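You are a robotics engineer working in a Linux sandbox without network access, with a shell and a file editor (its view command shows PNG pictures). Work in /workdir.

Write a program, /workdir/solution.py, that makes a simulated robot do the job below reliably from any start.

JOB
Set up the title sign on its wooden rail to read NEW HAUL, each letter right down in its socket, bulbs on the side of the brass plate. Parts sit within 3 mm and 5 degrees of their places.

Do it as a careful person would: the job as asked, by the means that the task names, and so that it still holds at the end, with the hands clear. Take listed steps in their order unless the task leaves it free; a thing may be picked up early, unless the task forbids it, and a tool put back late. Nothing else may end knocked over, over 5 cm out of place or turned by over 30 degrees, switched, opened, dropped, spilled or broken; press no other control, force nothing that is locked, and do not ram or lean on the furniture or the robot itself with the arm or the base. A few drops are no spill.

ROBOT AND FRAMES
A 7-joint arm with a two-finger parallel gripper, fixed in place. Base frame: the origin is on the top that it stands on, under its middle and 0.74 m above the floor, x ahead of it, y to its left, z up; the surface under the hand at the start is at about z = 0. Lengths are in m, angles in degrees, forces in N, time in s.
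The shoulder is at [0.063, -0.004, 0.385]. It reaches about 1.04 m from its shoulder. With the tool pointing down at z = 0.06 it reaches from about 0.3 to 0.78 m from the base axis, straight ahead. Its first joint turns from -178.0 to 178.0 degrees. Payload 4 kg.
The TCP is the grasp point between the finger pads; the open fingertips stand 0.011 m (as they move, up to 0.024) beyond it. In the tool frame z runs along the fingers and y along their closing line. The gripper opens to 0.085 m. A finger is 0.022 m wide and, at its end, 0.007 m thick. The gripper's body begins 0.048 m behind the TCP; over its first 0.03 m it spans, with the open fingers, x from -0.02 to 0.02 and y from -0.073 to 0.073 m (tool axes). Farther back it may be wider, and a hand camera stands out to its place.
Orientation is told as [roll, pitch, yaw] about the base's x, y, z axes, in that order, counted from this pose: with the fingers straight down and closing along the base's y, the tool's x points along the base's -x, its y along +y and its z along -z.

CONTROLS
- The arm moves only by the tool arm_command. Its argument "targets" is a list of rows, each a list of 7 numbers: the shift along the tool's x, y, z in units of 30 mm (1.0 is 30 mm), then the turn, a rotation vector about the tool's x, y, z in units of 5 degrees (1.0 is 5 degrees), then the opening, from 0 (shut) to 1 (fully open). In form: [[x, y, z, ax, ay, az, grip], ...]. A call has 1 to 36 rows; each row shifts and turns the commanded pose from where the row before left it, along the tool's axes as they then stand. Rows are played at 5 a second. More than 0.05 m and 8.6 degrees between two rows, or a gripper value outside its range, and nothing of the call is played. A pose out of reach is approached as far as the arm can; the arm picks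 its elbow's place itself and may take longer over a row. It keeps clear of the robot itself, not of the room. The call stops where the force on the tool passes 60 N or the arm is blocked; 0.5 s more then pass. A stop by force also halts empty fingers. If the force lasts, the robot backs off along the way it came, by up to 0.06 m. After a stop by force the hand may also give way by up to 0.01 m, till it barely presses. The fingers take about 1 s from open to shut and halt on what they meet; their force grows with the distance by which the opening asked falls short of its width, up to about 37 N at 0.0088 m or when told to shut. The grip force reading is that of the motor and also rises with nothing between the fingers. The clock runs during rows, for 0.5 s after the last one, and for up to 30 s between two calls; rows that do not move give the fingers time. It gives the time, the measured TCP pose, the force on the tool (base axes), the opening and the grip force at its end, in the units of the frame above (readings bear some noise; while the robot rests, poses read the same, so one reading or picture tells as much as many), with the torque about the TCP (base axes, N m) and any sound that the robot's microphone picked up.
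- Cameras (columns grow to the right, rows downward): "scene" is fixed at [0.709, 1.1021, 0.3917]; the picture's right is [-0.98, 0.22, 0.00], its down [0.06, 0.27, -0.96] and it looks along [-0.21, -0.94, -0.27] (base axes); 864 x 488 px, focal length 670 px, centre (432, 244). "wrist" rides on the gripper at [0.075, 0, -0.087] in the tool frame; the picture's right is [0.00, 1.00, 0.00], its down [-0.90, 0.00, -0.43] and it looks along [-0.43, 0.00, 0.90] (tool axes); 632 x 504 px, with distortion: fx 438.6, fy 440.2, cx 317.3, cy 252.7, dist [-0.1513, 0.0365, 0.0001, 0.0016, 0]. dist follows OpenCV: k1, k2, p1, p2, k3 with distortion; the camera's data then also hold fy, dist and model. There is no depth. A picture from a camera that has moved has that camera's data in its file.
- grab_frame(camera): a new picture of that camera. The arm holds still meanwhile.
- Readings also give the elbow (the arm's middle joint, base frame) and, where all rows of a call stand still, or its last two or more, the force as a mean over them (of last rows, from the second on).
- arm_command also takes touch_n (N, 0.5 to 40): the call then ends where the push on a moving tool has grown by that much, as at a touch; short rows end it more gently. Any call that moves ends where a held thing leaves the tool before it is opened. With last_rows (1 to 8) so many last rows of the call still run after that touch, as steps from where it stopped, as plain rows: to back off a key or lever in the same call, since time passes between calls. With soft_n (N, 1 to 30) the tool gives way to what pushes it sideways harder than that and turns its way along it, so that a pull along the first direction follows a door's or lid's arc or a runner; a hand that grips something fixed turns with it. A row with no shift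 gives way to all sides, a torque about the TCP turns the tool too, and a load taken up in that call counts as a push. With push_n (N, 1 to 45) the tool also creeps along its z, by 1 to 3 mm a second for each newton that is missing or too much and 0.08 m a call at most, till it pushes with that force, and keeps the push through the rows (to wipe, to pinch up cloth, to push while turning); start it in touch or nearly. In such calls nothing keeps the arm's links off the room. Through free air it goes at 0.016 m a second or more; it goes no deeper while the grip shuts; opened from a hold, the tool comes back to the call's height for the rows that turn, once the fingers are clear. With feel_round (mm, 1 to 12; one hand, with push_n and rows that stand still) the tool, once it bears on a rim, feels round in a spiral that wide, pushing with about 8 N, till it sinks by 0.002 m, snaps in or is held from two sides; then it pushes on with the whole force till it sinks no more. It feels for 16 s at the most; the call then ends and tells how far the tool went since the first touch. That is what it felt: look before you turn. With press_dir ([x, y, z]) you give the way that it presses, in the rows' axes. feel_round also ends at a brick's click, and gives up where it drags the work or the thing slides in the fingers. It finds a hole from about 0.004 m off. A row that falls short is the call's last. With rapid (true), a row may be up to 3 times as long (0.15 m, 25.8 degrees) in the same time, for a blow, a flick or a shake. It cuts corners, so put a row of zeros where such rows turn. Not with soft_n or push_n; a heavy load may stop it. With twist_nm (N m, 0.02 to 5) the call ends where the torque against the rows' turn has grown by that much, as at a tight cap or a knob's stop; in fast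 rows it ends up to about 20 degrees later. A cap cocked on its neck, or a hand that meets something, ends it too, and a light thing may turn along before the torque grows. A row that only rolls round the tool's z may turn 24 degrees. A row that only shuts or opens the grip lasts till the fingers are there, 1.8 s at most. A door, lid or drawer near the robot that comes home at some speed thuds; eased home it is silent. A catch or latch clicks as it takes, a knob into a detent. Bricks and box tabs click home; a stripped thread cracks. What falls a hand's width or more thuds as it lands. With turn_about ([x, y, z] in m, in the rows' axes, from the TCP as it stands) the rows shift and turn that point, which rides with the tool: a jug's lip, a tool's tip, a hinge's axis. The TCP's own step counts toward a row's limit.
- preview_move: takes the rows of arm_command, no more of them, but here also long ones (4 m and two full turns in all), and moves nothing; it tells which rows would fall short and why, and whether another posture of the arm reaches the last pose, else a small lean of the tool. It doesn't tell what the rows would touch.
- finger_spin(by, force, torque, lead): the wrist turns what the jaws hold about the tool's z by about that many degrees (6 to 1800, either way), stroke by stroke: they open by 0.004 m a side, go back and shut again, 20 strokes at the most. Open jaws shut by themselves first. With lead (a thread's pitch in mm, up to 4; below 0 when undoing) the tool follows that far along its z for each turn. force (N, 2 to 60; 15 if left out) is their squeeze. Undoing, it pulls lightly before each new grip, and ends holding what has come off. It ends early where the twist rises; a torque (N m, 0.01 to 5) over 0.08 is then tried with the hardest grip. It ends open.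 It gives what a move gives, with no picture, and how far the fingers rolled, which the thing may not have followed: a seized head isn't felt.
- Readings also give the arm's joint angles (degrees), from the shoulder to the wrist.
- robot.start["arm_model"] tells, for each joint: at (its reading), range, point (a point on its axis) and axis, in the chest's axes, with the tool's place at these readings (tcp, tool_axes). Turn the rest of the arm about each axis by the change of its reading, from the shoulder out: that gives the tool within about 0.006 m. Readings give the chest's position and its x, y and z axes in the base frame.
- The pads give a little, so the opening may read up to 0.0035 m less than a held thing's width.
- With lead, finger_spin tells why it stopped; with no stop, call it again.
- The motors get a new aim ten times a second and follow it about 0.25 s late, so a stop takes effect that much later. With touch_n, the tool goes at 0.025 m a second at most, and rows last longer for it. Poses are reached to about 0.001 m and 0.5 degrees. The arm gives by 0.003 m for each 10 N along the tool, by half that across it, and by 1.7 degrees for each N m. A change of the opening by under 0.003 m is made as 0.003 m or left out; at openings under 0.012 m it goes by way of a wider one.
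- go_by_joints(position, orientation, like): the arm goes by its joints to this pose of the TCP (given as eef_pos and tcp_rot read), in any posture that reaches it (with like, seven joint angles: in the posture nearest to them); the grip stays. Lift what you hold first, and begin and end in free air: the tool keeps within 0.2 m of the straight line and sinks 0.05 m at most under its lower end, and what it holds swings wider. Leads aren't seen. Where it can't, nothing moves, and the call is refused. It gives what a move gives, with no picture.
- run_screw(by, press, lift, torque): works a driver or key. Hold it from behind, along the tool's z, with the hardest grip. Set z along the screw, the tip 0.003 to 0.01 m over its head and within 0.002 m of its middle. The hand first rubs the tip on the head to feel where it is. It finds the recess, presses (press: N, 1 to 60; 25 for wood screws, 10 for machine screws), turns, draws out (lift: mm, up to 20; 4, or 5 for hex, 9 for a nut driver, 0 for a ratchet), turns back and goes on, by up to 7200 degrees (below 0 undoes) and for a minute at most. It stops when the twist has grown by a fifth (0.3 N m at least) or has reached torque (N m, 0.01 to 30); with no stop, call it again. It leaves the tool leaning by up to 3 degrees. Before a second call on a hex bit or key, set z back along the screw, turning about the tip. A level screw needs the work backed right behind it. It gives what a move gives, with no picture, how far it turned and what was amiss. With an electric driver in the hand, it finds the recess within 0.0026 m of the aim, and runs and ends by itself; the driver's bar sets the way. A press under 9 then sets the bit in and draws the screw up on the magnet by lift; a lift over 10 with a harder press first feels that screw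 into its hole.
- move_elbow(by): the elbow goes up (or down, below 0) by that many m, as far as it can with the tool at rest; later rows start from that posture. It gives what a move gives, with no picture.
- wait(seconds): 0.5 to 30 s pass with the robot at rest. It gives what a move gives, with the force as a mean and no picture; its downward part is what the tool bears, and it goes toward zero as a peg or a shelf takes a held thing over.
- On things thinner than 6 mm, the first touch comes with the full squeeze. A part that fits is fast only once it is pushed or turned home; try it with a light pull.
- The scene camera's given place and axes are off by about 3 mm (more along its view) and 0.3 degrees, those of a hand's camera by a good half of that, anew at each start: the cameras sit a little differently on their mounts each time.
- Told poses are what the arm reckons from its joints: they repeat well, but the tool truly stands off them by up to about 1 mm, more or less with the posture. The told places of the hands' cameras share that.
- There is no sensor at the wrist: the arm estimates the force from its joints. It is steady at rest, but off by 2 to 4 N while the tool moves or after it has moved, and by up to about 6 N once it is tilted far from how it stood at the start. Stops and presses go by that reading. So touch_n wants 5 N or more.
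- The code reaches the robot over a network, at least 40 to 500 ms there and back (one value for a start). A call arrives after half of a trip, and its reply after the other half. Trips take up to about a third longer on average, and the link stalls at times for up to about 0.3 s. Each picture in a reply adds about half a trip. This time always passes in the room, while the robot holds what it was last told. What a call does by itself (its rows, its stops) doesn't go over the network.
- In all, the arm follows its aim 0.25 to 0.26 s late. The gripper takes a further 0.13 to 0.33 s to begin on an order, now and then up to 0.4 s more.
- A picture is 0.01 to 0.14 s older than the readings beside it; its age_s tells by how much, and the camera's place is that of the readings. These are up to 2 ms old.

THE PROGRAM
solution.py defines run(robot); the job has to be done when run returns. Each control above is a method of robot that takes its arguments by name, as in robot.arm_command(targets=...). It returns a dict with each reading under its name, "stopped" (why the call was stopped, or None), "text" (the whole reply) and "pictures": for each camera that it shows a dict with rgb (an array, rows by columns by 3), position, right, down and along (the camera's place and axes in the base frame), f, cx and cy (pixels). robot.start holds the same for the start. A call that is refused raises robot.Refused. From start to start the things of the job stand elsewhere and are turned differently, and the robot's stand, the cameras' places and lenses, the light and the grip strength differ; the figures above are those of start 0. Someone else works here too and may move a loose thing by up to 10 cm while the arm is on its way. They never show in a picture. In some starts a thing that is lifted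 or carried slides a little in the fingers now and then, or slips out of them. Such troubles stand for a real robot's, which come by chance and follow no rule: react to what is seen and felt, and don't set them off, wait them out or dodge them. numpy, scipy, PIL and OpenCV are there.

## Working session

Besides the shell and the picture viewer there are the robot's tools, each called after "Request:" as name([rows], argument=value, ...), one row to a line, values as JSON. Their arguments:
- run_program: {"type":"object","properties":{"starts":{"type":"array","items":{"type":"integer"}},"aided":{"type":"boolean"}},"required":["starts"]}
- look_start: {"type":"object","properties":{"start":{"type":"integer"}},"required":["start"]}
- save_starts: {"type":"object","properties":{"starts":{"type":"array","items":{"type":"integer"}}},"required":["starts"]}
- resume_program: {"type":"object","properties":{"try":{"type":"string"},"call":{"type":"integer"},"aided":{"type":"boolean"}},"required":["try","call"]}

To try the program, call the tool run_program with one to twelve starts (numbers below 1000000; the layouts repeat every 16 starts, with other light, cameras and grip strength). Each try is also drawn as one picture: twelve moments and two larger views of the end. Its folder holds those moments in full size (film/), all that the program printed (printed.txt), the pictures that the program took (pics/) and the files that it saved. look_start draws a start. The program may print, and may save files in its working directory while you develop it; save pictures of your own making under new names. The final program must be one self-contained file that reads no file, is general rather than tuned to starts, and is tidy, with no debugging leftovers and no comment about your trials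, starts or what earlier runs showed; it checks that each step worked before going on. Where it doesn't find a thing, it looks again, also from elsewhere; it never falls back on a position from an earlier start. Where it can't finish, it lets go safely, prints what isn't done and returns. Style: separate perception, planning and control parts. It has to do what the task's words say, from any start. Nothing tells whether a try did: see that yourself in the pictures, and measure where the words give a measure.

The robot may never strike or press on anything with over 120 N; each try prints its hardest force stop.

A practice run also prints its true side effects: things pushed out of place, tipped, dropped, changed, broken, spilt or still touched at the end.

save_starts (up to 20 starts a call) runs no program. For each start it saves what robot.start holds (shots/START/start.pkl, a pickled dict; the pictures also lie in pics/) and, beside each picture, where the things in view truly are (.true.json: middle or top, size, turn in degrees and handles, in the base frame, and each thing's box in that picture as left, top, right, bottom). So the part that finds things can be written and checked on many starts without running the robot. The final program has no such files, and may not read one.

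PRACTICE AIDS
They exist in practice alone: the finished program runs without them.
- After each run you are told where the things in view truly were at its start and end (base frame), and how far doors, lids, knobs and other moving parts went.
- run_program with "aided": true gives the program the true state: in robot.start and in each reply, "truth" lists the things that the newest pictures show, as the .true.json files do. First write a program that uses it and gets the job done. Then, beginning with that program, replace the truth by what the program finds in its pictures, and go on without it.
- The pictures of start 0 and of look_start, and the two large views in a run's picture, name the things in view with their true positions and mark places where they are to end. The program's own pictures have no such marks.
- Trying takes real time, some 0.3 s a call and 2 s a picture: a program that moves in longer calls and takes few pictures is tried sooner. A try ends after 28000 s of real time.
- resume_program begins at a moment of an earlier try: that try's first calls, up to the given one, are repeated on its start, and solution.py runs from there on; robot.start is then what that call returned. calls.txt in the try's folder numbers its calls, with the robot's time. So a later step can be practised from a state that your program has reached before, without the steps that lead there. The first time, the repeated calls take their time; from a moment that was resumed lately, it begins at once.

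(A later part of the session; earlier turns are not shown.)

View /workdir/v/s135_wrist.png

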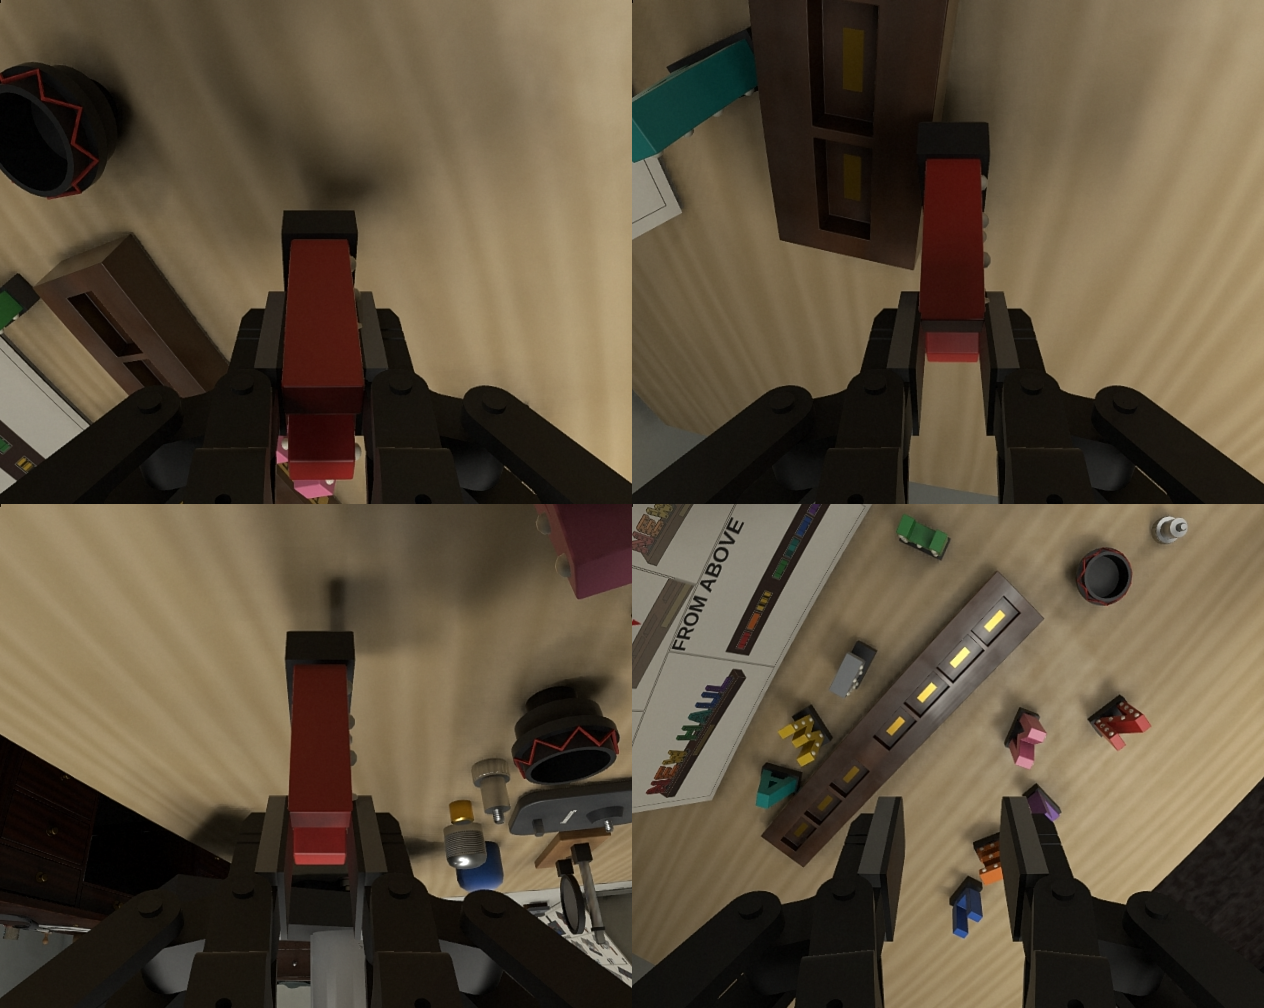

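View /workdir/v/s135_film.png

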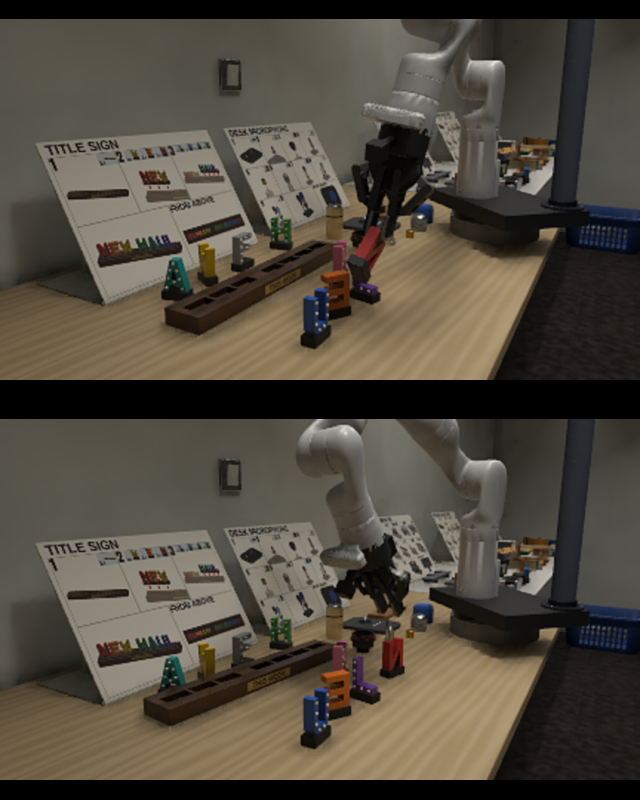

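```bash
cd /workdir && cat src/g_job.py
```

```text
# ======================================================================================
# The job
# ======================================================================================

@dataclass
class Load:
    """The letter in the fingers; hold is the tool's pose in the letter's frame, origin its pose as it took it."""
    letter: Letter
    hold: np.ndarray
    origin: np.ndarray
    seating: bool
    measured: bool = False
    seen: bool = False
    entries: int = 0


class Job:
    ROUNDS, TRIES, DEAD_ENDS, ENTRIES, DRAGS = 5, 12, 2, 4, 5
    SLIDE = 30 * MM

    def __init__(self, robot):
        self.arm = Arm(robot)
        self.overview = [View(robot.start["pictures"]["scene"]), self.arm.first_view]
        self.bench = Bench(Clutter(self.arm.tool[:3, 3]))
        self.stale, self.inspected, self.spare_upset, self.unsure, self._load = True, False, False, set(), None
        self.shunned, self.alarms, self.drags, self.lays = [], [], Counter(), Counter()

    @property
    def load(self):
        return self._load if self.arm.holding else None

    # ---- moving and looking ----

    def shape(self):
        """Points on the hand and on what it holds, in the tool frame. A load that wasn't seen may have slid down."""
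        points = hand_shape(round(self.arm.opening, 3))
        if not self.load:
            return points
        held = carry(inverse(self.load.hold), self.load.letter.surface)
        return np.r_[points, held] if self.load.seen else np.r_[points, held, held + (0, 0, self.SLIDE)]

    def go(self, goal):
        goal = within_reach(goal)
        route = plan_route(self.bench, self.arm.tool, self.arm.wrist_angle, goal, self.shape(), self.arm.holding)
        self.arm.travel(route, goal)

    def look(self):
        """Takes a picture, measures in it what the fingers hold, and learns from it where the table is bare."""
        view, load = self.arm.look(), self.load
        if load:
            sighting = find_held(load.letter, view, view.tool @ inverse(load.hold), load.measured, self.bench.parts())
            load.seen = sighting.good
            if load.seen:
                load.hold, load.measured = inverse(sighting.pose) @ view.tool, True
            view.hide(carry(view.tool @ inverse(load.hold), load.letter.pieces))
        self.bench.clutter.carve(view)
        return view

    def look_from(self, poses):
        views = []
        for pose in poses:
            self.go(pose)
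            views.append(self.look())
        return views

    def look_round(self, point, bearings=(125, 0, -125)):
        bearings = heading(point - SHOULDER) + np.array(bearings) * np.copysign(1, self.arm.wrist_angle)
        return self.look_from(close_poses(self.bench, point, bearings, self.shape()))

    # ---- finding the rail and the letters ----

    def likely_centres(self):
        """Points to survey the table round, the likeliest first."""
        poses = list(self.bench.poses.values())
        if not poses:
            poses = [pose for pose in [find_rail(self.overview, self.arm.tool[:3, 3])] if pose is not None]
        if not poses:
            sightings = (find_standing(letter, self.overview[:1]) for letter in WORD)
            poses = [sighting.pose for sighting in sightings if sighting]
        if poses:
            yield np.median([pose[:3, 3] for pose in poses], axis=0)
        for azimuth in heading(self.arm.tool[:3, 3]) + np.array([0, -40, 40, -80, 80]):
            yield carry(turn(z=np.clip(azimuth, -110, 110)), (0.45, 0, 0))

    def survey(self):
        """Finds the rail, the letters and the clutter anew. The first survey also calibrates the hand's camera."""
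        seated = list(filter(self.bench.is_seated, WORD))
        for centre in self.likely_centres():
            views = self.look_from(survey_poses(centre, self.arm.wrist_angle))
            standing = {letter: find_standing(letter, views) for letter in WORD if letter not in seated}
            screens = [(letter, sighting.pose) for letter, sighting in standing.items() if sighting]
            screens += [(letter, self.bench.poses[letter]) for letter in seated]
            rail = find_rail(views, centre, screens, self.bench.poses.get(RAIL))
            if rail is not None:
                break
        else:
            raise DeadEnd("the rail is not to be seen")
        if RAIL not in self.bench.poses:
            self.arm.camera_error = camera_error(rail, views, screens)
            for view in views:
                view.correct(self.arm.camera_error)
        self.overview, self.bench, self.stale = views, Bench(Clutter(rail[:3, 3]), self.bench.spare_place), False
        for view in views:
            self.bench.clutter.carve(view)
        self.bench.note(RAIL, levelled(rail))
        for letter in seated:
            self.bench.note(letter, self.bench.seat(letter))
        for letter, sighting in standing.items():
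            if sighting and RAIL.hull[0].distance(carry(inverse(rail), sighting.pose[:3, 3])) > 5 * MM:
                self.record(letter, sighting, rail)
        spare = find_standing(SPARE, views, screens)
        if spare and (spare.lead > PLAIN_LEAD or self.bench.spare_place is None):
            self.record(SPARE, spare, rail)
        else:
            self.check_spare(views)

    def record(self, letter, sighting, rail):
        """Notes where a letter is, and whether its front was told from its back beyond doubt."""
        if letter is SPARE:
            self.record_spare(grounded(SPARE, sighting.pose))
        else:
            seated = is_down(rail @ letter.seat, sighting.pose)
            self.bench.note(letter, self.bench.seat(letter) if seated else grounded(letter, sighting.pose))
        (self.unsure.discard if sighting.lead > PLAIN_LEAD else self.unsure.add)(letter)

    def record_spare(self, pose):
        """The spare letter's place is where it last stood. Once knocked over, it is upset till it stands there."""
        standing = is_upright(pose) and pose[2, 3] < 7 * MM
        if self.bench.spare_place is None or (standing and not self.spare_upset):
            self.bench.spare_place = levelled(pose)
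        distance, angle = apart(self.bench.spare_place, pose)
        self.spare_upset = not standing or distance > 32 * MM or angle > 15
        if self.spare_upset:
            self.bench.note(SPARE, pose)
        elif self.bench.poses.pop(SPARE, None) is not None:
            self.bench.clutter.block(pose[:3, 3], 27 * MM)

    def check_spare(self, views):
        """Marks the spare letter for a closer look unless the views show it standing in its place."""
        place = self.bench.spare_place
        if place is None:
            return
        if self.spare_upset or not confirm_letter(SPARE, place, views, STANDING, self.bench.parts()).good:
            self.unsure.add(SPARE)

    def search(self, letter):
        """Looks closely for a letter: where it was seen, wherever its colour shows, and all round the rail."""
        rail = self.bench.poses[RAIL]
        last = self.bench.poses.get(letter, self.bench.spare_place if letter is SPARE else None)
        points = [] if last is None else [carry(last, letter.MIDDLE)]
        spots = colour_spots(letter, self.overview + [self.arm.look_from_afar()], [0.015, 0.045])
        points += [spot for spot in spots if np.linalg.norm(spot - rail[:3, 3]) < 0.55][:3]
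        points += [carry(rail, (x, y, 0.02)) for y in (-0.2, 0.15) for x in (-0.3, 0, 0.3)]
        for point in points:
            views, screens = self.look_round(point), self.bench.parts(letter)
            sighting = find_anyhow(letter, self.bench.seat(letter), views, screens) if len(views) > 1 else None
            if sighting:
                rail, _ = refit_rail(rail, views, self.bench.parts(RAIL), 2)
                self.record(letter, sighting, rail)
                self.unsure.discard(letter)
                return
        raise DeadEnd("it is not to be seen")

    def inspect(self):
        """Looks at the sign from the front. A letter that isn't plainly right is marked for a closer look."""
        rail = self.bench.poses[RAIL]
        front = heading(-rail[:3, 1])
        views = []
        for x, aside in ((-0.11, 15), (0, 0), (0.11, -15)):
            point = carry(rail, (x, 0, 0.05))
            views += self.look_from(close_poses(self.bench, point, [front + aside], self.shape(), 50))
        rail, support = refit_rail(rail, views, self.bench.parts(RAIL), 6)
        if support < 0.5:
            raise Trouble("the rail is no longer where it was")
        self.bench.note_rail(rail)
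        for letter in filter(self.bench.is_seated, WORD):
            sighting = find_at_socket(letter, rail @ letter.seat, views, self.bench.parts(letter))
            if not (sighting and sighting.lead > PLAIN_LEAD and is_down(rail @ letter.seat, sighting.pose)):
                self.unsure.add(letter)
        self.check_spare(views)
        self.inspected = True

    def check_surroundings(self, view, point):
        """Raises Trouble if something new shows near a point, unless two surveys have left it unexplained."""
        alarms = sum(np.linalg.norm(point - other) < 0.03 for other in self.alarms)
        if alarms < 2 and self.bench.clutter.strangers(view, self.bench.parts(), point, 0.13):
            self.alarms.append(point)
            raise Trouble("something nearby has moved")

    # ---- handling a letter ----

    def take(self, letter):
        """Picks a letter up; one that has fallen into a tight place is first drawn out of it."""
        if not final_goals(self.bench, letter):
            raise DeadEnd("its place is taken")
        transfer, pose = plan_transfer(self.bench, letter, self.shunned, self.lays[letter]), self.bench.poses[letter]
        self.inspected = False
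        tight = transfer.grasp is None or is_tight(self.bench, letter, transfer.grasp)
        stuck = tight and not is_upright(pose)
        drag = plan_drag(self.bench, letter) if stuck and self.drags[letter] < self.DRAGS else None
        if drag:
            self.drag(letter, *drag)
        elif transfer.grasp:
            self.pick(letter, transfer.grasp, transfer.seating)
        else:
            raise Trouble("the hand has no room to take it")

    def close_in(self, letter, approach, opening):
        """Brings the hand near a pose given in a letter's frame, looking twice on the way. Gives that pose."""
        self.go(self.bench.poses[letter] @ approach @ shift(z=-RUN_UP))
        self.arm.open(opening)
        for back in (0.05, 0.045):
            view = self.look()
            sighting = track_letter(letter, self.bench.poses[letter], view, self.bench.parts(letter))
            if not sighting.good:
                raise Trouble("it is not where it was")
            self.bench.note(letter, grounded(letter, sighting.pose))
            self.check_surroundings(view, sighting.pose[:3, 3])
            self.arm.creep(within_reach(self.bench.poses[letter] @ approach @ shift(z=-back)))
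        return self.bench.poses[letter] @ approach

    def drag(self, letter, press, move):
        self.drags[letter] += 1
        target = self.close_in(letter, press, 0)
        self.arm.creep(shift(z=10 * MM) @ target)
        if not self.arm.follow([shift(z=-12 * MM) @ target], GENTLE, touch=6):
            raise Trouble("the fingertips found no hold on it")
        pressed = shift(z=-2.5 * MM) @ self.arm.tool
        self.unsure.add(letter)
        self.arm.follow([pressed, shift(*move) @ pressed], SLOW)
        self.bench.note(letter, shift(*move) @ self.bench.poses[letter])
        self.arm.rise(0.06, SLOW)

    def pick(self, letter, grasp, seating):
        self.shunned.append(self.bench.poses[letter] @ grasp.approach)
        self.arm.creep(self.close_in(letter, grasp.approach, grasp.opening))
        self.arm.shut(grasp.width)
        hold = inverse(self.bench.poses.pop(letter)) @ self.arm.tool @ inverse(grasp.approach) @ grasp.hold
        self._load = Load(letter, hold, self.arm.tool, seating)
        self.arm.rise(0.04, SLOW)
        self.look()
        self.shunned.pop()

    def put(self):
        """Takes the held letter to where it belongs, or else sets it down on the open table."""
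        load, arm = self.load, self.arm
        plan = plan_put(self.bench, load.letter, arm.tool, load.hold, arm.held_width, load.seating and not self.stale)
        if plan is None:
            self.put_back()
            raise Trouble("there was no room to set it down elsewhere")
        goal, seating = plan
        if seating and load.letter is not SPARE:
            self.insert()
        else:
            self.park(goal)

    def park(self, goal):
        load, planned = self.load, self.load.hold
        self.go(shift(z=0.035) @ goal @ planned)
        if self.bench.clutter.strangers(self.look(), self.bench.parts(), goal[:3, 3], 0.08):
            self.bench.clutter.block(goal[:3, 3], 0.06)
            return
        if apart(planned, load.hold)[1] > 10:
            return
        self.arm.move(shift(z=0.02) @ goal @ load.hold, SLOW)
        self.arm.follow([shift(z=-6 * MM) @ goal @ load.hold], GENTLE, touch=6)
        if not is_upright(goal) or load.letter is SPARE:
            self.unsure.add(load.letter)
        self.lays[load.letter] += not is_upright(goal)
        self.let_go(goal)

    def put_back(self):
        load = self.load
        self.shunned.append(load.origin)
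        self.go(shift(z=0.04) @ load.origin)
        self.arm.follow([load.origin], GENTLE, touch=6)
        self.let_go(self.arm.tool @ inverse(load.hold))

    def let_go(self, pose):
        self.bench.note(self.load.letter, pose)
        self.arm.release()
        self.arm.rise(0.06, SLOW)

    def aim(self):
        """Measures the rail and the held letter in one picture. Gives the seat as that picture has it."""
        view = self.look()
        rail, support = refit_rail(self.bench.poses[RAIL], [view], self.bench.parts(RAIL), 6)
        if support < 0.5:
            raise Trouble("the rail is no longer where it was")
        self.bench.note_rail(rail)
        return rail @ self.load.letter.seat

    def insert(self):
        """One attempt at the socket. The letter stays in the fingers unless it went in."""
        load, planned, arm = self.load, self.load.hold, self.arm
        entry = plan_entry(self.bench, load.letter, planned, load.entries)
        self.go(plan_standoff(self.bench, self.bench.seat(load.letter) @ entry.low @ planned, self.shape()))
        for _ in range(2):
            seat = self.aim()
            load.seating = load.seen
            distance, angle = apart(planned, load.hold)
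            if not load.seen or distance > 8 * MM or angle > 10:
                return
            arm.creep(seat @ entry.low @ load.hold)
        load.entries += 1
        if not arm.follow([seat @ entry.inside @ load.hold], GENTLE, touch=9):
            arm.follow([seat @ pose @ load.hold for pose in (*entry.righting, entry.centred)], GENTLE)
            arm.follow([seat @ shift(z=-5 * MM) @ load.hold], GENTLE, touch=10)
            self.look()
        if is_down(seat, arm.tool @ inverse(load.hold)):
            self.let_go(self.bench.seat(load.letter))
            return
        print(f"{load.letter.name}: it caught on the socket's rim")
        load.measured = False
        arm.rise(0.03, SLOW)
        if load.entries == self.ENTRIES:
            raise DeadEnd("it won't go into its socket")

    # ---- the whole sign ----

    def is_set(self, letter):
        in_place = not self.spare_upset if letter is SPARE else self.bench.is_seated(letter)
        return in_place and letter not in self.unsure

    def set_letter(self, letter):
        """Works on a letter till it is set. After any trouble the hand is emptied and the table surveyed anew."""
        troubled, dead_ends = False, 0
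        for _ in range(self.TRIES):
            try:
                if not self.load:
                    if self.stale:
                        self.survey()
                    lost = letter not in self.bench.poses and not self.is_set(letter)
                    if troubled or lost or letter in self.unsure:
                        self.search(letter)
                        troubled = False
                    if not self.is_set(letter):
                        self.take(letter)
                if self.load:
                    self.put()
            except Trouble as trouble:
                print(f"{letter.name}: {trouble}")
                self.stale = troubled = True
                dead_ends += isinstance(trouble, DeadEnd)
            if (self.is_set(letter) and not troubled) or dead_ends == self.DEAD_ENDS:
                return

    def missing(self):
        return [letter.name for letter in WORD if not self.is_set(letter)]

    def report(self):
        if self.missing():
            return "Not done: " + " ".join(self.missing())
        if not self.inspected:
            return "Not done: the last check of the sign"
        return "The sign reads NEW HAUL." + ("" if self.is_set(SPARE) else " Not done: the spare M may be out of place")

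    def set_up_sign(self):
        """Sets the letters in turn. The spare letter, if knocked over, is stood up at once or else after the last."""
        for _ in range(self.ROUNDS):
            spare_waits = False
            for letter in WORD:
                self.set_letter(letter)
                if not self.is_set(SPARE) and (not spare_waits or letter is WORD[-1]):
                    self.set_letter(SPARE)
                    spare_waits = not self.is_set(SPARE)
            if RAIL not in self.bench.poses or (self.inspected and not self.missing()):
                return
            try:
                self.inspect()
            except Trouble as trouble:
                print(trouble)
                self.stale = True

    def withdraw(self):
        """Sets down what is still held, on the open table if that can be done, and takes the hand clear."""
        with suppress(Trouble):
            if self.load:
                self.load.seating = False
                self.put()
        with suppress(Trouble):
            if self.load:
                self.arm.follow([shift(z=-self.arm.tool[2, 3]) @ self.arm.tool], SLOW, touch=6)
                self.arm.release()
            self.arm.rise(max(0.02, 0.25 - self.arm.tool[2, 3]))


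def run(robot):
    job = Job(robot)
    try:
        job.set_up_sign()
    finally:
        job.withdraw()
        print(job.report())
```

```bash
cd /workdir && cat src/e_planning.py
```

```text
# ======================================================================================
# Planning: what the arm can reach and where the hand has room
# ======================================================================================

DOWN = turn(x=180)
SHOULDER = np.array([0.06, 0.0, 0.385])
UPPER_ARM, FOREARM, WRIST_TO_TCP = 0.4208, 0.3143, 0.3095
LEAST_SPAN, MOST_SPAN = 0.275, 0.718
SAFE_HEIGHT, RUN_UP = 0.34, 0.1


def excess(value, free, worst):
    """0 up to free, rising to 1 at worst."""
    return np.square(np.maximum((value - free) / (worst - free), 0))


def arm_shape(tools):
    """Wrist and elbow, counted from the shoulder, for tool poses with the elbow up."""
    wrist = tools[..., :3, 3] - WRIST_TO_TCP * tools[..., :3, 2] - SHOULDER
    span, along = np.linalg.norm(wrist, axis=-1, keepdims=True), unit(wrist)
    out = (UPPER_ARM ** 2 - FOREARM ** 2 + span ** 2) / (2 * span)
    up = np.sqrt(np.maximum(UPPER_ARM ** 2 - out ** 2, 0))
    return wrist, out * along + up * unit((0, 0, 1) - along * along[..., 2:])


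def lean_of(tools):
    """By how much the fingers point away from straight down."""
    return np.degrees(np.arccos((-tools[..., 2, 2]).clip(-1, 1)))


def leaning(tools):
    return np.where(lean_of(tools) < 69, excess(lean_of(tools), 50, 63), np.inf)


def strain(tools):
    """How awkward tool poses are for the arm; infinite where it can't take them."""
    wrist, elbow = arm_shape(tools)
    span, forearm, fingers = np.linalg.norm(wrist, axis=-1), unit(wrist - elbow), tools[..., :3, 2]
    aside = unit(np.cross((0, 0, 1), wrist))
    bend = np.degrees(np.arccos((forearm * fingers).sum(-1).clip(-1, 1)))
    twist = np.degrees(np.abs(np.arctan2((fingers * aside).sum(-1), (fingers * np.cross(aside, forearm)).sum(-1))))
    cost = (excess(span, 0.69, MOST_SPAN) + excess(span, 0.33, LEAST_SPAN) + excess(bend, 98, 113)
            + excess(bend, 30, 12) + excess(twist, 40, 80) + leaning(tools))
    return np.where((span > LEAST_SPAN) & (span < MOST_SPAN) & (bend < 113) & (twist < 100), cost, np.inf)


def within_reach(tool):
    """The pose, drawn in or pushed out as far as the arm's span requires."""
    wrist = arm_shape(tool)[0]
    least, most = np.sqrt(np.maximum(np.square([LEAST_SPAN + MM, MOST_SPAN - MM]) - wrist[2] ** 2, 0))
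    radius = np.hypot(*wrist[:2])
    return shift(*unit(wrist[:2]) * (np.clip(radius, least, most) - radius)) @ tool


@lru_cache(maxsize=None)
def hand_shape(opening):
    return Hand(min(opening, Hand.FULL_OPENING)).surface


@lru_cache(maxsize=None)
def pad_shape(opening):
    """Points along the edges of the two pads."""
    ends = Hand(opening).pieces[:2].reshape(4, 4, 3)
    return np.linspace(ends, np.roll(ends, 1, axis=1), 8).reshape(-1, 3)


def crowding(bench, points, without=None):
    """How near points of the hand come to other things; infinite where they would touch."""
    if points[:, 2].min() < 1.5 * MM:
        return np.inf
    gaps = bench.gaps(points[points[:, 2] < 0.14], without).min(1, initial=np.inf)
    room = bench.clutter.room(points).min()
    if np.any(gaps < 0.5 * MM) or room < -10 * MM:
        return np.inf
    return excess(gaps, 8 * MM, 0).sum() + excess(room, 18 * MM, 0)


def way_in(tool, opening):
    """The points that the hand sweeps as it comes to a pose along its own axis."""
    backs = np.linspace(0, RUN_UP, 6 if lean_of(tool) > 12 else 1)
    return (carry(tool, hand_shape(opening)) - np.outer(backs, tool[:3, 2])[:, None]).reshape(-1, 3)


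def cheapest(floors, surcharge):
    """The index and the sum with the least floors[index] + surcharge(index); surcharges are 0 or more."""
    best = None, np.inf
    for index in np.argsort(floors):
        if floors[index] >= best[1]:
            break
        best = min(best, (index, floors[index] + surcharge(index)), key=lambda entry: entry[1])
    return best


# ======================================================================================
# Planning: ways through the air and places to look from
# ======================================================================================

def to_polar(tool):
    """Azimuth, radius, height, the hand's spin and its lean, as the arm's joints see them."""
    reach, fingers = tool[:3, 3] - SHOULDER, tool[:3, 2]
    azimuth = heading(reach)
    lean = unit(np.cross((0, 0, -1), fingers)) * lean_of(tool)
    spin = heading((turn(*-lean) @ tool)[:3, 0]) - azimuth
    return np.array([azimuth, np.hypot(*reach[:2]), tool[2, 3], wrap(spin), *carry(turn(z=-azimuth), lean)[:2]])


def from_polar(azimuth, radius, height, spin, *lean):
    return shift(*SHOULDER[:2]) @ turn(z=azimuth) @ shift(radius, 0, height) @ turn(*lean) @ turn(z=spin) @ DOWN


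class Airspace:
    """Where the hand and its load can pass with a margin, and what a letter would meet if it fell."""
    MARGIN, RAMP = 25 * MM, 30 * MM
    SCATTER = np.concatenate([circle(radius) for radius in (0.25, 0.5, 0.75, 1.0)])

    def __init__(self, bench):
        self.grid, tops = bench.clutter.grid, np.float32(bench.tops())
        disc = cv2.getStructuringElement(cv2.MORPH_ELLIPSE, (2 * round(self.MARGIN / self.grid.cell) + 1,) * 2)
        self.floor = np.minimum(cv2.dilate(tops, disc) + self.MARGIN, SAFE_HEIGHT)
        clutter = cv2.dilate(np.uint8(bench.clutter.heights() > 15 * MM), disc)
        self.harm = np.maximum(clutter, 0.1 * (self.floor > self.MARGIN + 15 * MM))

    def shortfall(self, tools, shape):
        """By how much each tool pose must be lifted for a shape in the tool frame to pass there."""
        points = shape @ np.swapaxes(tools[:, :3, :3], 1, 2) + tools[:, None, :3, 3]
        return (self.grid.read(self.floor, points) - points[..., 2]).max(1)

    def hazard(self, points):
        """How likely a letter that falls from each point is to hit the clutter, leave the table or jam."""
        reach = np.maximum(1.1 * points[:, 2] - 25 * MM, 30 * MM)
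        return self.grid.read(self.harm, points[:, None] + reach[:, None, None] * self.SCATTER).mean(1) * reach / 0.04

    def exposure(self, route):
        """The hazard along a route, weighted by the time that the load spends on each part of it."""
        rows = [max(np.divide(apart(a, b), (30 * MM, 6))) + apart(a, b)[0] / 0.1 for a, b in zip(route, route[1:])]
        points = np.array(route)[:, :3, 3]
        return (self.hazard((points[1:] + points[:-1]) / 2) + 0.1) @ rows

    def lifted(self, steps, shape):
        """The poses of polar steps, lifted where a shape needs it, with ramps before and after."""
        steps, numbers = steps.copy(), np.arange(len(steps))
        for _ in range(2):
            route = np.array([within_reach(from_polar(*step)) for step in steps])
            needed = np.maximum(steps[:, 2], ndimage.maximum_filter1d(steps[:, 2] + self.shortfall(route, shape), 3))
            steps[:, 2] = np.max(needed - self.RAMP * np.abs(numbers - numbers[:, None]), axis=1)
        return [within_reach(from_polar(*step)) for step in steps]


def plan_route(bench, start, wrist_angle, goal, shape, loaded):
    """Poses from above the start to above the goal, on which a shape in the tool frame clears everything.

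    The empty hand goes straight, save round the robot's base. A load is carried as low as it can be,
    on the way where a fall would do the least harm.
    """
    air, first, last = Airspace(bench), to_polar(start), to_polar(goal)
    first[3] = wrist_angle + wrap(first[3] - wrist_angle)
    count = 3 + int(np.max(np.abs(last - first) / (3, 0.03, 0.03, 6, 6, 6)))
    steps = np.linspace(first, last, max(count, 14) if loaded and count > 5 else count)
    swing = np.radians(steps[:, 0] - steps[:, 0].mean()).clip(-1.3, 1.3)
    steps[:, 1] = np.maximum(steps[:, 1] * np.cos(swing[0]) / np.cos(swing), np.minimum(steps[:, 1], 0.4))
    if not loaded:
        steps[:, 2] = np.maximum(steps[:, 2], 0.1)
        return air.lifted(steps, shape)
    steps[1:-1, 2] = 0.0
    way = np.array([np.radians(last[0] - first[0]) * steps[:, 1].mean(), last[1] - first[1]])
    aside = np.r_[unit(way)[::-1] * (np.degrees(1 / steps[:, 1].mean()), -1), 0, 0, 0, 0]
    swells = [np.sin(np.pi * np.linspace(0, 1, len(steps)) ** skew) for skew in (1, 0.7, 1.5)]
    bends = [np.outer(swell * size, aside) for swell in swells for size in np.linspace(-0.14, 0.14, 15)]
    routes = [air.lifted(steps + bend, shape) for bend in (bends if count > 5 else [0])]
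    return min(routes, key=lambda route: air.exposure([start, *route, goal]))


def viewpoint(point, bearing, distance, slant):
    """The tool pose from which the hand's camera faces a point."""
    axes = turn(z=bearing) @ turn(y=slant - Hand.CAMERA_SLANT) @ DOWN
    eye = point + carry(turn(z=bearing) @ turn(y=slant), (0, 0, distance))
    return within_reach(shift(*eye - carry(axes, Hand.CAMERA)) @ axes)


def survey_poses(centre, wrist_angle):
    """Three high viewpoints round a point, the nearest for the wrist first."""
    bearings = heading(centre - SHOULDER) + np.array([125, 0, -125]) * np.copysign(1, wrist_angle)
    return [viewpoint(np.r_[centre[:2], 0.035], bearing, 0.5, 22) for bearing in bearings]


def close_poses(bench, point, bearings, shape, slant=35):
    """Near viewpoints at the given bearings; steeper or farther off where there is no room."""
    poses = []
    for bearing in bearings:
        choices = [viewpoint(point, bearing, distance, slant * part)
                   for distance in (0.32, 0.38, 0.45) for part in (1, 0.7, 0.4)]
        poses += [pose for pose in choices
                  if strain(pose) < 2 and bench.clutter.room(carry(pose, shape)).min() > 25 * MM][:1]
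    return poses


# ======================================================================================
# Planning: grasps and where to take a letter
# ======================================================================================

@dataclass
class Grasp:
    """Tool poses in the letter's frame: as the jaws begin to shut, and once they have squared the letter."""
    approach: np.ndarray
    hold: np.ndarray
    width: float
    opening: float
    cost: float


@lru_cache(maxsize=None)
def grasps_of(letter):
    """Pinches by the two faces and, for a letter that has fallen, by the foot or by top and bottom."""
    grasps, pads = [], Hand(letter.THICKNESS).pieces[0]

    def add(anchor, tilt, spins, backs, width, gaps, cost, rolls=(0,)):
        for spin, back, gap, roll in itertools.product(spins, backs, gaps, rolls):
            hold = shift(*anchor) @ tilt @ DOWN @ turn(z=spin) @ shift(z=-back * MM)
            if width > letter.THICKNESS or carry(hold, pads)[:, 2].min() > letter.FOOT_HEIGHT + 3 * MM:
                extra = 0.005 * (back - backs[0]) ** 2 + 0.1 * abs(roll)
                grasps.append(Grasp(hold @ turn(x=roll), hold, width, width + gap * MM, cost + extra))

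    for (rank, (x, z)), pitch in itertools.product(enumerate(letter.grips), np.r_[-30:30:5, 30:330:15, -53, 53]):
        add((x, 0, z), turn(y=pitch), (0, 180), (0, 7, 14), letter.THICKNESS, (22, 13), 0.1 * rank,
            (0, -5, 5, -10, 10, -14, 14) if abs(pitch) <= 30 else (0,))
    for tilt in range(-180, 180, 9):
        add((0, 0, 12 * MM), turn(x=tilt), (-90, 90), (15, 17, 19, 21), letter.FOOT_LENGTH, (20, 13, 8), 0.5)
    for x, pitch in itertools.product((-12 * MM, 12 * MM), range(45, 316, 15)):
        add((x, 0, 12 * MM), turn(y=pitch), (0, 180), (11, 16, 21), letter.FOOT_WIDTH, (18, 10), 0.6)
    for tilt in range(0, 360, 15):
        add((letter.grips[0][0], 0, 36 * MM), turn(z=tilt) @ turn(x=90), (0, 180), (7, 11), letter.HEIGHT, (11,), 1.5)
    return grasps


def release_opening(width):
    return min(width + 12 * MM, Hand.FULL_OPENING)


@lru_cache(maxsize=None)
def lying_attitudes(letter):
    """How a letter comes to rest on its back, its front and each of its sides."""
    def height(attitude):
        return -carry(attitude, letter.corners - letter.MIDDLE)[:, 2].min()

    return [min((turn(*axis * angle) for angle in range(86, 130)), key=height) for axis in circle(1, 90)]


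def parking_spots(bench, letter, near):
    """Points on open table within easy reach, well off its edge and not far from a point, each with a cost."""
    spots = np.array([from_polar(azimuth, radius, 5 * MM, 0)[:3, 3]
                      for azimuth in range(-120, 121, 3) for radius in np.arange(0.39, 0.64, 0.025)])
    rims = spots[:, None] + np.r_[circle(25 * MM), circle(50 * MM)]
    costs = excess(bench.room(rims, letter).min(1), 35 * MM, 15 * MM) + np.linalg.norm(spots - near, axis=1)
    costs += Airspace(bench).hazard(spots + (0, 0, 0.17))
    chosen = []
    for spot, cost in zip(spots[np.argsort(costs)], np.sort(costs) - costs.min()):
        if len(chosen) < 6 and all(np.linalg.norm(spot - other) > 0.07 for other, _ in chosen):
            chosen.append((spot, cost))
    return chosen


def parking_goals(letter, spots, attitude):
    return [(resting(letter, spot, turn(z=yaw) @ attitude), cost) for spot, cost in spots for yaw in range(0, 360, 30)]


def laying_goals(bench, letter, spots, attitude):
    """Goals for a letter in a lying attitude; their costs include that of standing it up from there."""
    def is_feasible(grasp):
        shape, flat = hand_shape(grasp.width), resting(letter, np.zeros(3), attitude)
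        return all((pose @ grasp.hold)[2, 2] < -0.4 and carry(pose @ grasp.hold, shape)[:, 2].min() > 2 * MM
                   for pose in (flat, np.eye(4)))

    grasps = list(filter(is_feasible, grasps_of(letter)))
    holds = np.array([grasp.hold for grasp in grasps]).reshape(-1, 4, 4)
    standing = [grasp.cost for grasp in grasps] + leaning(holds) + slanting(holds)
    for pose, cost in parking_goals(letter, spots, attitude):
        floors = strain(pose @ holds) + standing
        _, raising = cheapest(np.where(floors < standing.min(initial=np.inf) + 1.5, floors, np.inf),
                              lambda index: crowding(bench, way_in(pose @ holds[index], grasps[index].opening), letter))
        if raising < np.inf:
            yield pose, cost + raising


def final_goals(bench, letter):
    """A letter's socket or, for the spare letter, the free spots at and next to its place, each with a cost."""
    if letter is not SPARE:
        return [(bench.seat(letter), 0.0)]
    steps = np.r_[np.zeros((1, 3)), circle(12 * MM, 60), circle(24 * MM, 45)]
    rooms = bench.room(carry(bench.spare_place, letter.surface) + steps[:, None], letter).min(1)
    return [(shift(*step) @ bench.spare_place, np.linalg.norm(step) / 0.04 + excess(room, 15 * MM, 0))
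            for step, room in zip(steps, rooms) if room > 3 * MM]


def goal_sets(bench, letter, near):
    """Where to take a letter, as lists of (pose, cost) pairs in order of progress.

    First comes where it belongs, then upright on the open table, and last lying there or tipped on one
    end of its foot, so that it settles upright.
    """
    yield final_goals(bench, letter)
    spots = parking_spots(bench, letter, near)
    yield parking_goals(letter, spots, np.eye(4))
    tipped = [(pose, cost + 2) for tip in (-20, 20) for pose, cost in parking_goals(letter, spots, turn(y=tip))]
    lying = [goal for attitude in lying_attitudes(letter) for goal in laying_goals(bench, letter, spots, attitude)]
    yield tipped + lying


def slanting(holds):
    """A letter is safest in a hand that comes straight from its top."""
    return 0.4 * excess(holds[:, 2, 2], -1, -0.955).clip(0, 1)


def putting_costs(goals, holds, seating):
    """The cost of each hold at each goal. A socket wants a steep hand with its camera over the free sockets."""
    poses, costs = map(np.array, zip(*goals))
    costs = costs + strain(poses @ holds[:, None]) + slanting(holds)[:, None]
    if seating:
        leans = lean_of(holds)
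        costs += np.where(leans < 36, excess(leans, 0, 24) + 2.5 * (holds[:, 0, 0] < 0), np.inf)[:, None]
    return costs


def best_goal(bench, letter, goals, costs, hold, width, slack=0.0):
    """The pose of the cheapest goal at which the pads fit and the hand has room to let go, or None, and its cost."""
    def surcharge(each):
        tool = shift(z=slack) @ goals[each][0] @ hold
        if crowding(bench, carry(tool, pad_shape(width)), letter) == np.inf:
            return np.inf
        return crowding(bench, carry(tool, hand_shape(release_opening(width))), letter)

    index, cost = cheapest(costs, surcharge)
    return None if index is None else goals[index][0], cost


@dataclass
class Transfer:
    grasp: Grasp = None
    goal: np.ndarray = None
    cost: float = np.inf
    seating: bool = False


def best_transfer(bench, letter, goals, seating, shunned):
    """The cheapest grasp that fits both where the letter is and at one of the goals."""
    pose, grasps = bench.poses[letter], grasps_of(letter)
    picks = pose @ np.array([grasp.approach for grasp in grasps])
    picking = strain(picks) + [grasp.cost for grasp in grasps]
    for tool in shunned:
        picking += 1.5 * np.exp(-(np.square(picks - tool)[:, :3] / (0.3, 0.3, 0.3, 2e-4)).sum((1, 2)))
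    usable = np.flatnonzero(np.isfinite(picking))
    if not len(usable) or not goals:
        return Transfer()
    putting = putting_costs(goals, np.array([grasps[index].hold for index in usable]), seating)
    chosen = {}

    def surcharge(row):
        grasp, tool = grasps[usable[row]], picks[usable[row]]
        if carry(tool, hand_shape(grasp.width))[:, 2].min() < 1.5 * MM:
            return np.inf
        cost = crowding(bench, way_in(tool, grasp.opening))
        if cost == np.inf:
            return cost
        chosen[row], at_goal = best_goal(bench, letter, goals, putting[row], grasp.hold, grasp.width)
        return cost + at_goal - putting[row].min()

    row, cost = cheapest(picking[usable] + putting.min(1), surcharge)
    return Transfer() if row is None else Transfer(grasps[usable[row]], chosen[row], cost, seating)


def is_tight(bench, letter, grasp):
    """Whether the hand would all but touch something else as it takes a letter."""
    return crowding(bench, way_in(bench.poses[letter] @ grasp.approach, grasp.opening), letter) > 0.5


def plan_transfer(bench, letter, shunned, lays):
    """Straight to the socket, or by way of the open table where no good grasp fits at both ends.

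    A fallen letter that is hard to stand up is first laid down another way, the less readily the more lays it has had.
    """
    detour = 1.5
    sets = goal_sets(bench, letter, bench.poses[letter][:3, 3])
    seats = next(sets)
    direct = best_transfer(bench, letter, seats, True, shunned)
    if direct.cost < detour + 1:
        return direct
    parking = best_transfer(bench, letter, next(sets), False, shunned)
    if not is_upright(bench.poses[letter]) and parking.cost > detour:
        laying = best_transfer(bench, letter, next(sets), False, shunned)
        if laying.cost + lays < min(direct.cost, parking.cost):
            return laying
    if parking.grasp is None or direct.grasp is None:
        return parking if parking.grasp else direct
    later = replace(bench, poses={**bench.poses, letter: parking.goal})
    onward = best_transfer(later, letter, seats, True, ())
    return direct if direct.cost < parking.cost + detour + onward.cost else parking


def plan_put(bench, letter, tool, hold, width, seating):
    """Where a letter can go as it is held. Gives the goal and whether that is the socket, or None.

    On the table it may be let go a few mm short, should the fingertips touch down first.
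    """
    for rank, goals in enumerate(goal_sets(bench, letter, tool[:3, 3])):
        if goals and (rank or seating):
            costs = putting_costs(goals, hold[None], not rank)[0]
            goal, _ = best_goal(bench, letter, goals, costs, hold, width, 5 * MM if rank else 0)
            if goal is not None:
                return goal, not rank
    return None


def plan_drag(bench, letter):
    """How to draw a fallen letter into the open with the shut fingertips on its foot.

    Gives the tool's pose in the letter's frame and the shift along the table, or None.
    """
    pose, foot = bench.poses[letter], letter.foot
    face, centre = np.argmax(foot.normals @ pose[2, :3]), foot.corners.mean(0)
    spot = carry(pose, centre + foot.normals[face] * (foot.levels[face] - foot.normals[face] @ centre))
    outline = carry(pose, letter.corners) + (0, 0, 8 * MM)
    about = np.r_[outline[::3], spot + circle(30 * MM), spot + circle(55 * MM)]
    moves = np.concatenate([np.zeros((1, 3))] + [circle(length, 15) for length in np.arange(0.02, 0.13, 0.02)])
    cramp = (excess(bench.room(about + moves[:, None], letter).clip(0, None), 35 * MM, 0).mean(1)
             + 0.2 * excess(np.abs(np.linalg.norm((spot + moves)[:, :2], axis=1) - 0.52), 0.15, 0.3))
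    ways = np.linspace(0, 1, 9)[:, None, None] * moves
    least = bench.room(outline + ways[:, :, None], letter).min(2)
    grazing = excess(least.min(0), min(least[0, 0], 5 * MM), min(least[0, 0], 0) - 4 * MM)
    helpful = (grazing < 1) & (cramp < cramp[0] - 0.02)
    merit = np.where(helpful, cramp + 0.2 * grazing + 0.5 * np.linalg.norm(moves, axis=1), np.inf)
    presses = np.array([shift(*spot) @ lean @ turn(z=spin) @ DOWN @ shift(z=-Hand(0).tip) for spin in range(0, 360, 30)
                        for lean in [np.eye(4)] + [turn(*axis) for size in (12, 25, 40) for axis in circle(size, 60)]])
    for index in np.argsort(merit)[:min(8, np.isfinite(merit).sum())]:
        floors = strain(presses) + strain(shift(*moves[index]) @ presses) + 4 * (1 + presses[:, 2, 2])
        best, cost = cheapest(floors, lambda each: crowding(bench, np.concatenate(
            [way_in(presses[each], 0), *carry(presses[each], hand_shape(0)) + ways[2::2, index, None]]), letter))
        if cost < 3:
            return inverse(pose) @ presses[best], moves[index]
    return None


class Entry:
    """A way into a socket that forgives a millimetre or two, as letter poses counted from the seat.

    The letter is tilted so that one corner of its foot goes in first, well inside the walls. That
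    corner is slid into the socket's corner, and the letter is set upright there.
    """
    ROLL, PITCH, DEPTH = 10.0, 5.0, 3.2 * MM

    def __init__(self, end, side, inset, overshoot):
        signs = np.array([end, side])
        corner = signs * (Letter.FOOT_LENGTH, Letter.FOOT_WIDTH) / 2
        walls = np.array([RAIL.SOCKET_LENGTH, RAIL.SOCKET_WIDTH]) / 2
        angles = np.array([self.PITCH, self.ROLL])

        def corner_at(gap, depth, tilt):
            gaps = gap + self.DEPTH * np.tan(np.radians(angles * tilt))
            return (shift(*signs * (walls - gaps), RAIL.SOCKET_DEPTH - depth) @ turn(x=-side * self.ROLL * tilt)
                    @ turn(y=end * self.PITCH * tilt) @ shift(*-corner))

        self.low, self.inside = corner_at(inset, -10 * MM, 1), corner_at(inset, self.DEPTH, 1)
        self.righting = [corner_at(-overshoot, self.DEPTH, tilt) for tilt in (1, 1, 0.75, 0.5, 0.25, 0)]
        self.centred = shift(z=RAIL.SOCKET_DEPTH - self.DEPTH - MM)


def plan_entry(bench, letter, hold, attempt):
    """The entry by the corner that suits the arm best; each new attempt allows for more error."""
    allowance = 0.7 * attempt * MM
    entries = [Entry(end, side, 2 * MM + allowance, 0.6 * MM + allowance) for end in (1, -1) for side in (-1, 1)]
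    tools = np.array([bench.seat(letter) @ entry.inside @ hold for entry in entries])
    floors = np.minimum(strain(tools), 9) + (0, 0.1, 0.6, 0.7)
    shape = hand_shape(letter.THICKNESS)
    return entries[cheapest(floors, lambda index: min(crowding(bench, carry(tools[index], shape), letter), 20))[0]]


def plan_standoff(bench, tool, shape):
    """The lowest place over or beside a tool pose at a socket that can be reached without a close look."""
    along = bench.poses[RAIL][:3, 0]
    tools = np.array([shift(*along * x * MM) @ tool for x in (0, 32, 40, -32, -40)])
    lifts = Airspace(bench).shortfall(tools, shape).clip(0, None)
    best = np.argmax(lifts < lifts.min() + 12 * MM)
    return shift(z=lifts[best]) @ tools[best]
```

```bash
cd /workdir && cat src/f_control.py; cat dev/build.sh; cat runs/046_start135/pics/041_wrist.json; cat dev/slide.py | head -60
```

```text
# ======================================================================================
# Control
# ======================================================================================

ROW_UNITS = np.array([0.03, 0.03, 0.03, 5, 5, 5])
BRISK, STEADY, SLOW, GENTLE = (45 * MM, 8.0), (30 * MM, 6.0), (8 * MM, 3.0), (2 * MM, 1.5)


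class Trouble(Exception):
    """A step didn't go as planned, so what is known of the table may no longer hold."""


class DeadEnd(Trouble):
    """Every way of doing a step has been tried."""


def tool_pose(reading):
    pose = shift(*reading["eef_pos"])
    pose[:3, :3] = Rotation.from_euler("xyz", reading["tcp_rot"], degrees=True).as_matrix() @ np.diag([-1.0, 1.0, -1.0])
    return pose


def in_steps(start, poses, pace):
    """The poses, with more between them so that no step exceeds the pace (m and degrees a row)."""
    steps = []
    for pose in poses:
        whole = offset(start, pose)
        count = max(1, int(np.ceil(max(np.divide(apart(start, pose), pace)))))
        steps += [nudge(start, whole * (number + 1) / count) for number in range(count)]
        start = pose
    return steps


class Arm:
    """The robot's controls in terms of tool poses. A move that fails raises Trouble.

    Rows count from the commanded pose, which isn't told; aim is the running estimate of it.
    """

    def __init__(self, robot):
        self.robot, self.reading = robot, robot.start
        self.aim, self.grip, self.held_width = self.tool, min(1.0, self.opening / Hand.FULL_OPENING), None
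        self.first_view = View(robot.start["pictures"]["wrist"], self.tool, self.opening)
        self.camera_error = np.zeros(3)

    @property
    def tool(self):
        return tool_pose(self.reading)

    @property
    def opening(self):
        return self.reading["gripper_width"]

    @property
    def wrist_angle(self):
        return self.reading["joint angles"][-1]

    @property
    def holding(self):
        return self.held_width is not None

    def _call(self, control, **arguments):
        try:
            self.reading = control(**arguments)
        except self.robot.Refused as refusal:
            raise Trouble(f"a move was refused ({refusal})") from None
        if self.reading["stopped"]:
            self.aim = self.tool
        if self.holding and self.opening < self.held_width - 6 * MM:
            self.release()
            raise Trouble("it slipped out of the fingers")

    def _shift_elbow(self, height):
        self._call(self.robot.move_elbow, by=float(height))
        self.aim = self.tool

    def follow(self, poses, pace, touch=None):
        """Moves through the poses. With touch (N), a push that large ends the move; tells whether one did."""
        poses = in_steps(self.aim, poses, pace)
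        options = {"touch_n": touch} if touch else {}
        for first in range(0, len(poses), 32):
            steps = [self.aim] + in_steps(self.aim, poses[first:first + 32], BRISK)[:36]
            rows = [[*map(float, offset(a, b) / ROW_UNITS), self.grip] for a, b in zip(steps, steps[1:])]
            self._call(self.robot.arm_command, targets=rows, **options)
            stopped = self.reading["stopped"]
            if stopped and "robot's body" in stopped:
                self._shift_elbow(-15 * MM)
                raise Trouble("the elbow had to make room")
            if stopped and touch:
                return True
            if stopped:
                raise Trouble(stopped)
            if not self.is_at(steps[-1], 25 * MM, 8):
                self.aim = self.tool
                raise Trouble("the arm fell short of a pose")
            self.aim = nudge(steps[-1], offset(steps[-1], self.tool) / 2)
        return False

    def is_at(self, pose, distance, angle):
        return max(np.divide(apart(self.tool, pose), (distance, angle))) <= 1

    def move(self, pose, pace=STEADY):
        """Moves straight to a pose through free air, and makes up for what the arm falls short by."""
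        for _ in range(3):
            self.follow([pose], pace)
            if np.linalg.norm(self.reading["wrist_force"]) > 14:
                raise Trouble("the hand met something")
            if self.is_at(pose, 1.5 * MM, 0.8):
                return

    def creep(self, pose):
        """Moves straight to a pose near other things, ready to stop at the lightest touch."""
        if self.follow([pose], SLOW, touch=9):
            raise Trouble("the hand met something")

    def rise(self, height, pace=STEADY):
        self.follow([within_reach(shift(z=height) @ self.tool)], pace)

    def travel(self, route, goal):
        """Goes along a route and down to the goal. A hand that is low first goes straight up to the route."""
        pace = STEADY if self.holding else BRISK
        if self.tool[2, 3] > 0.24:
            route = route[1:]
        elif route[0][2, 3] > self.tool[2, 3] + 5 * MM:
            self.follow(route[:1], pace)
        sag = (arm_shape(self.tool)[1] + SHOULDER - self.reading["elbow"])[2]
        if sag > 0.06:
            self._shift_elbow(sag)
        self.follow(route, pace)
        if not self.is_at(goal, 1.5 * MM, 0.8):
            self.move(goal, pace)

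    def open(self, width):
        self.grip, self.held_width = float(min(1.0, width / Hand.FULL_OPENING)), None
        self._wait_for_fingers()

    def release(self):
        self.open(release_opening(self.held_width))

    def shut(self, width):
        """Shuts the jaws on a thing of the given width."""
        before, self.grip = self.opening, 0.0
        self._wait_for_fingers()
        if abs(self.opening - width + MM) > 4 * MM:
            found = self.opening
            self.open(before)
            raise Trouble(f"the jaws shut to {found / MM:.0f} mm, not to {width / MM:.0f} mm")
        self.held_width = width

    def _wait_for_fingers(self):
        self._call(self.robot.arm_command, targets=[[0, 0, 0, 0, 0, 0, self.grip]] * 3)

    def look(self):
        self._call(self.robot.wait, seconds=0.5)
        picture = self.robot.grab_frame(camera="wrist")["pictures"]["wrist"]
        return View(picture, self.tool, self.opening, self.camera_error, self.first_view)

    def look_from_afar(self):
        return View(self.robot.grab_frame(camera="scene")["pictures"]["scene"])
#!/bin/bash
cd /workdir; cat src/*.py "$@" > solution.py; python -c "import solution" && wc -l solution.py
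{"position": [0.6572, 0.2871, 0.175], "right": [-0.698, 0.6967, -0.1654], "down": [0.4476, 0.6048, 0.6587], "along": [0.5589, 0.3858, -0.734], "f": 438.6, "cx": 317.3, "cy": 252.7, "fy": 440.2, "dist": [-0.1513, 0.0365, 0.0001, 0.0016, 0], "model": "radial", "age_s": 0.025}from lib import *
for run in sys.argv[1:]:
    L=pickle.load(open(f'runs/{run}/log.pkl','rb')); held=None; print(run)
    for i,r in enumerate(L[1:],1):
        if 'eef_pos' not in r: continue
        T=tool_of(r); tr={t['name'].split()[0]:t for t in r.get('truth') or [] if 'sign letter' in t['name']}
        if r['tag'].endswith('shut') and tr:
            held=min(tr,key=lambda n:np.linalg.norm(np.array(tr[n]['centre'])-T[:3,3])); c0=carry(inverse(T),tr[held]['centre']); t0=r['clock']; out=[]; last=c0*0; F=r['grip_force']
        elif held and (r['tag'].endswith('open') or r['gripper_width']<0.012):
            print('  ',held,'F%.0f'%F,'%.0fs'%(r['clock']-t0),' '.join(out),'DROP' if r['gripper_width']<0.012 else ''); held=None
        elif held and held in tr:
            d=(carry(inverse(T),tr[held]['centre'])-c0)*1e3
            if np.linalg.norm(d-last)>1.8: out.append('[%d %s t%.0f x%+.0f z%+.0f]'%(i,r['tag'].replace('insert','ins')+('/w' if r['call']=='wait' else ''),r['clock']-t0,d[0],d[2])); last=d
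```

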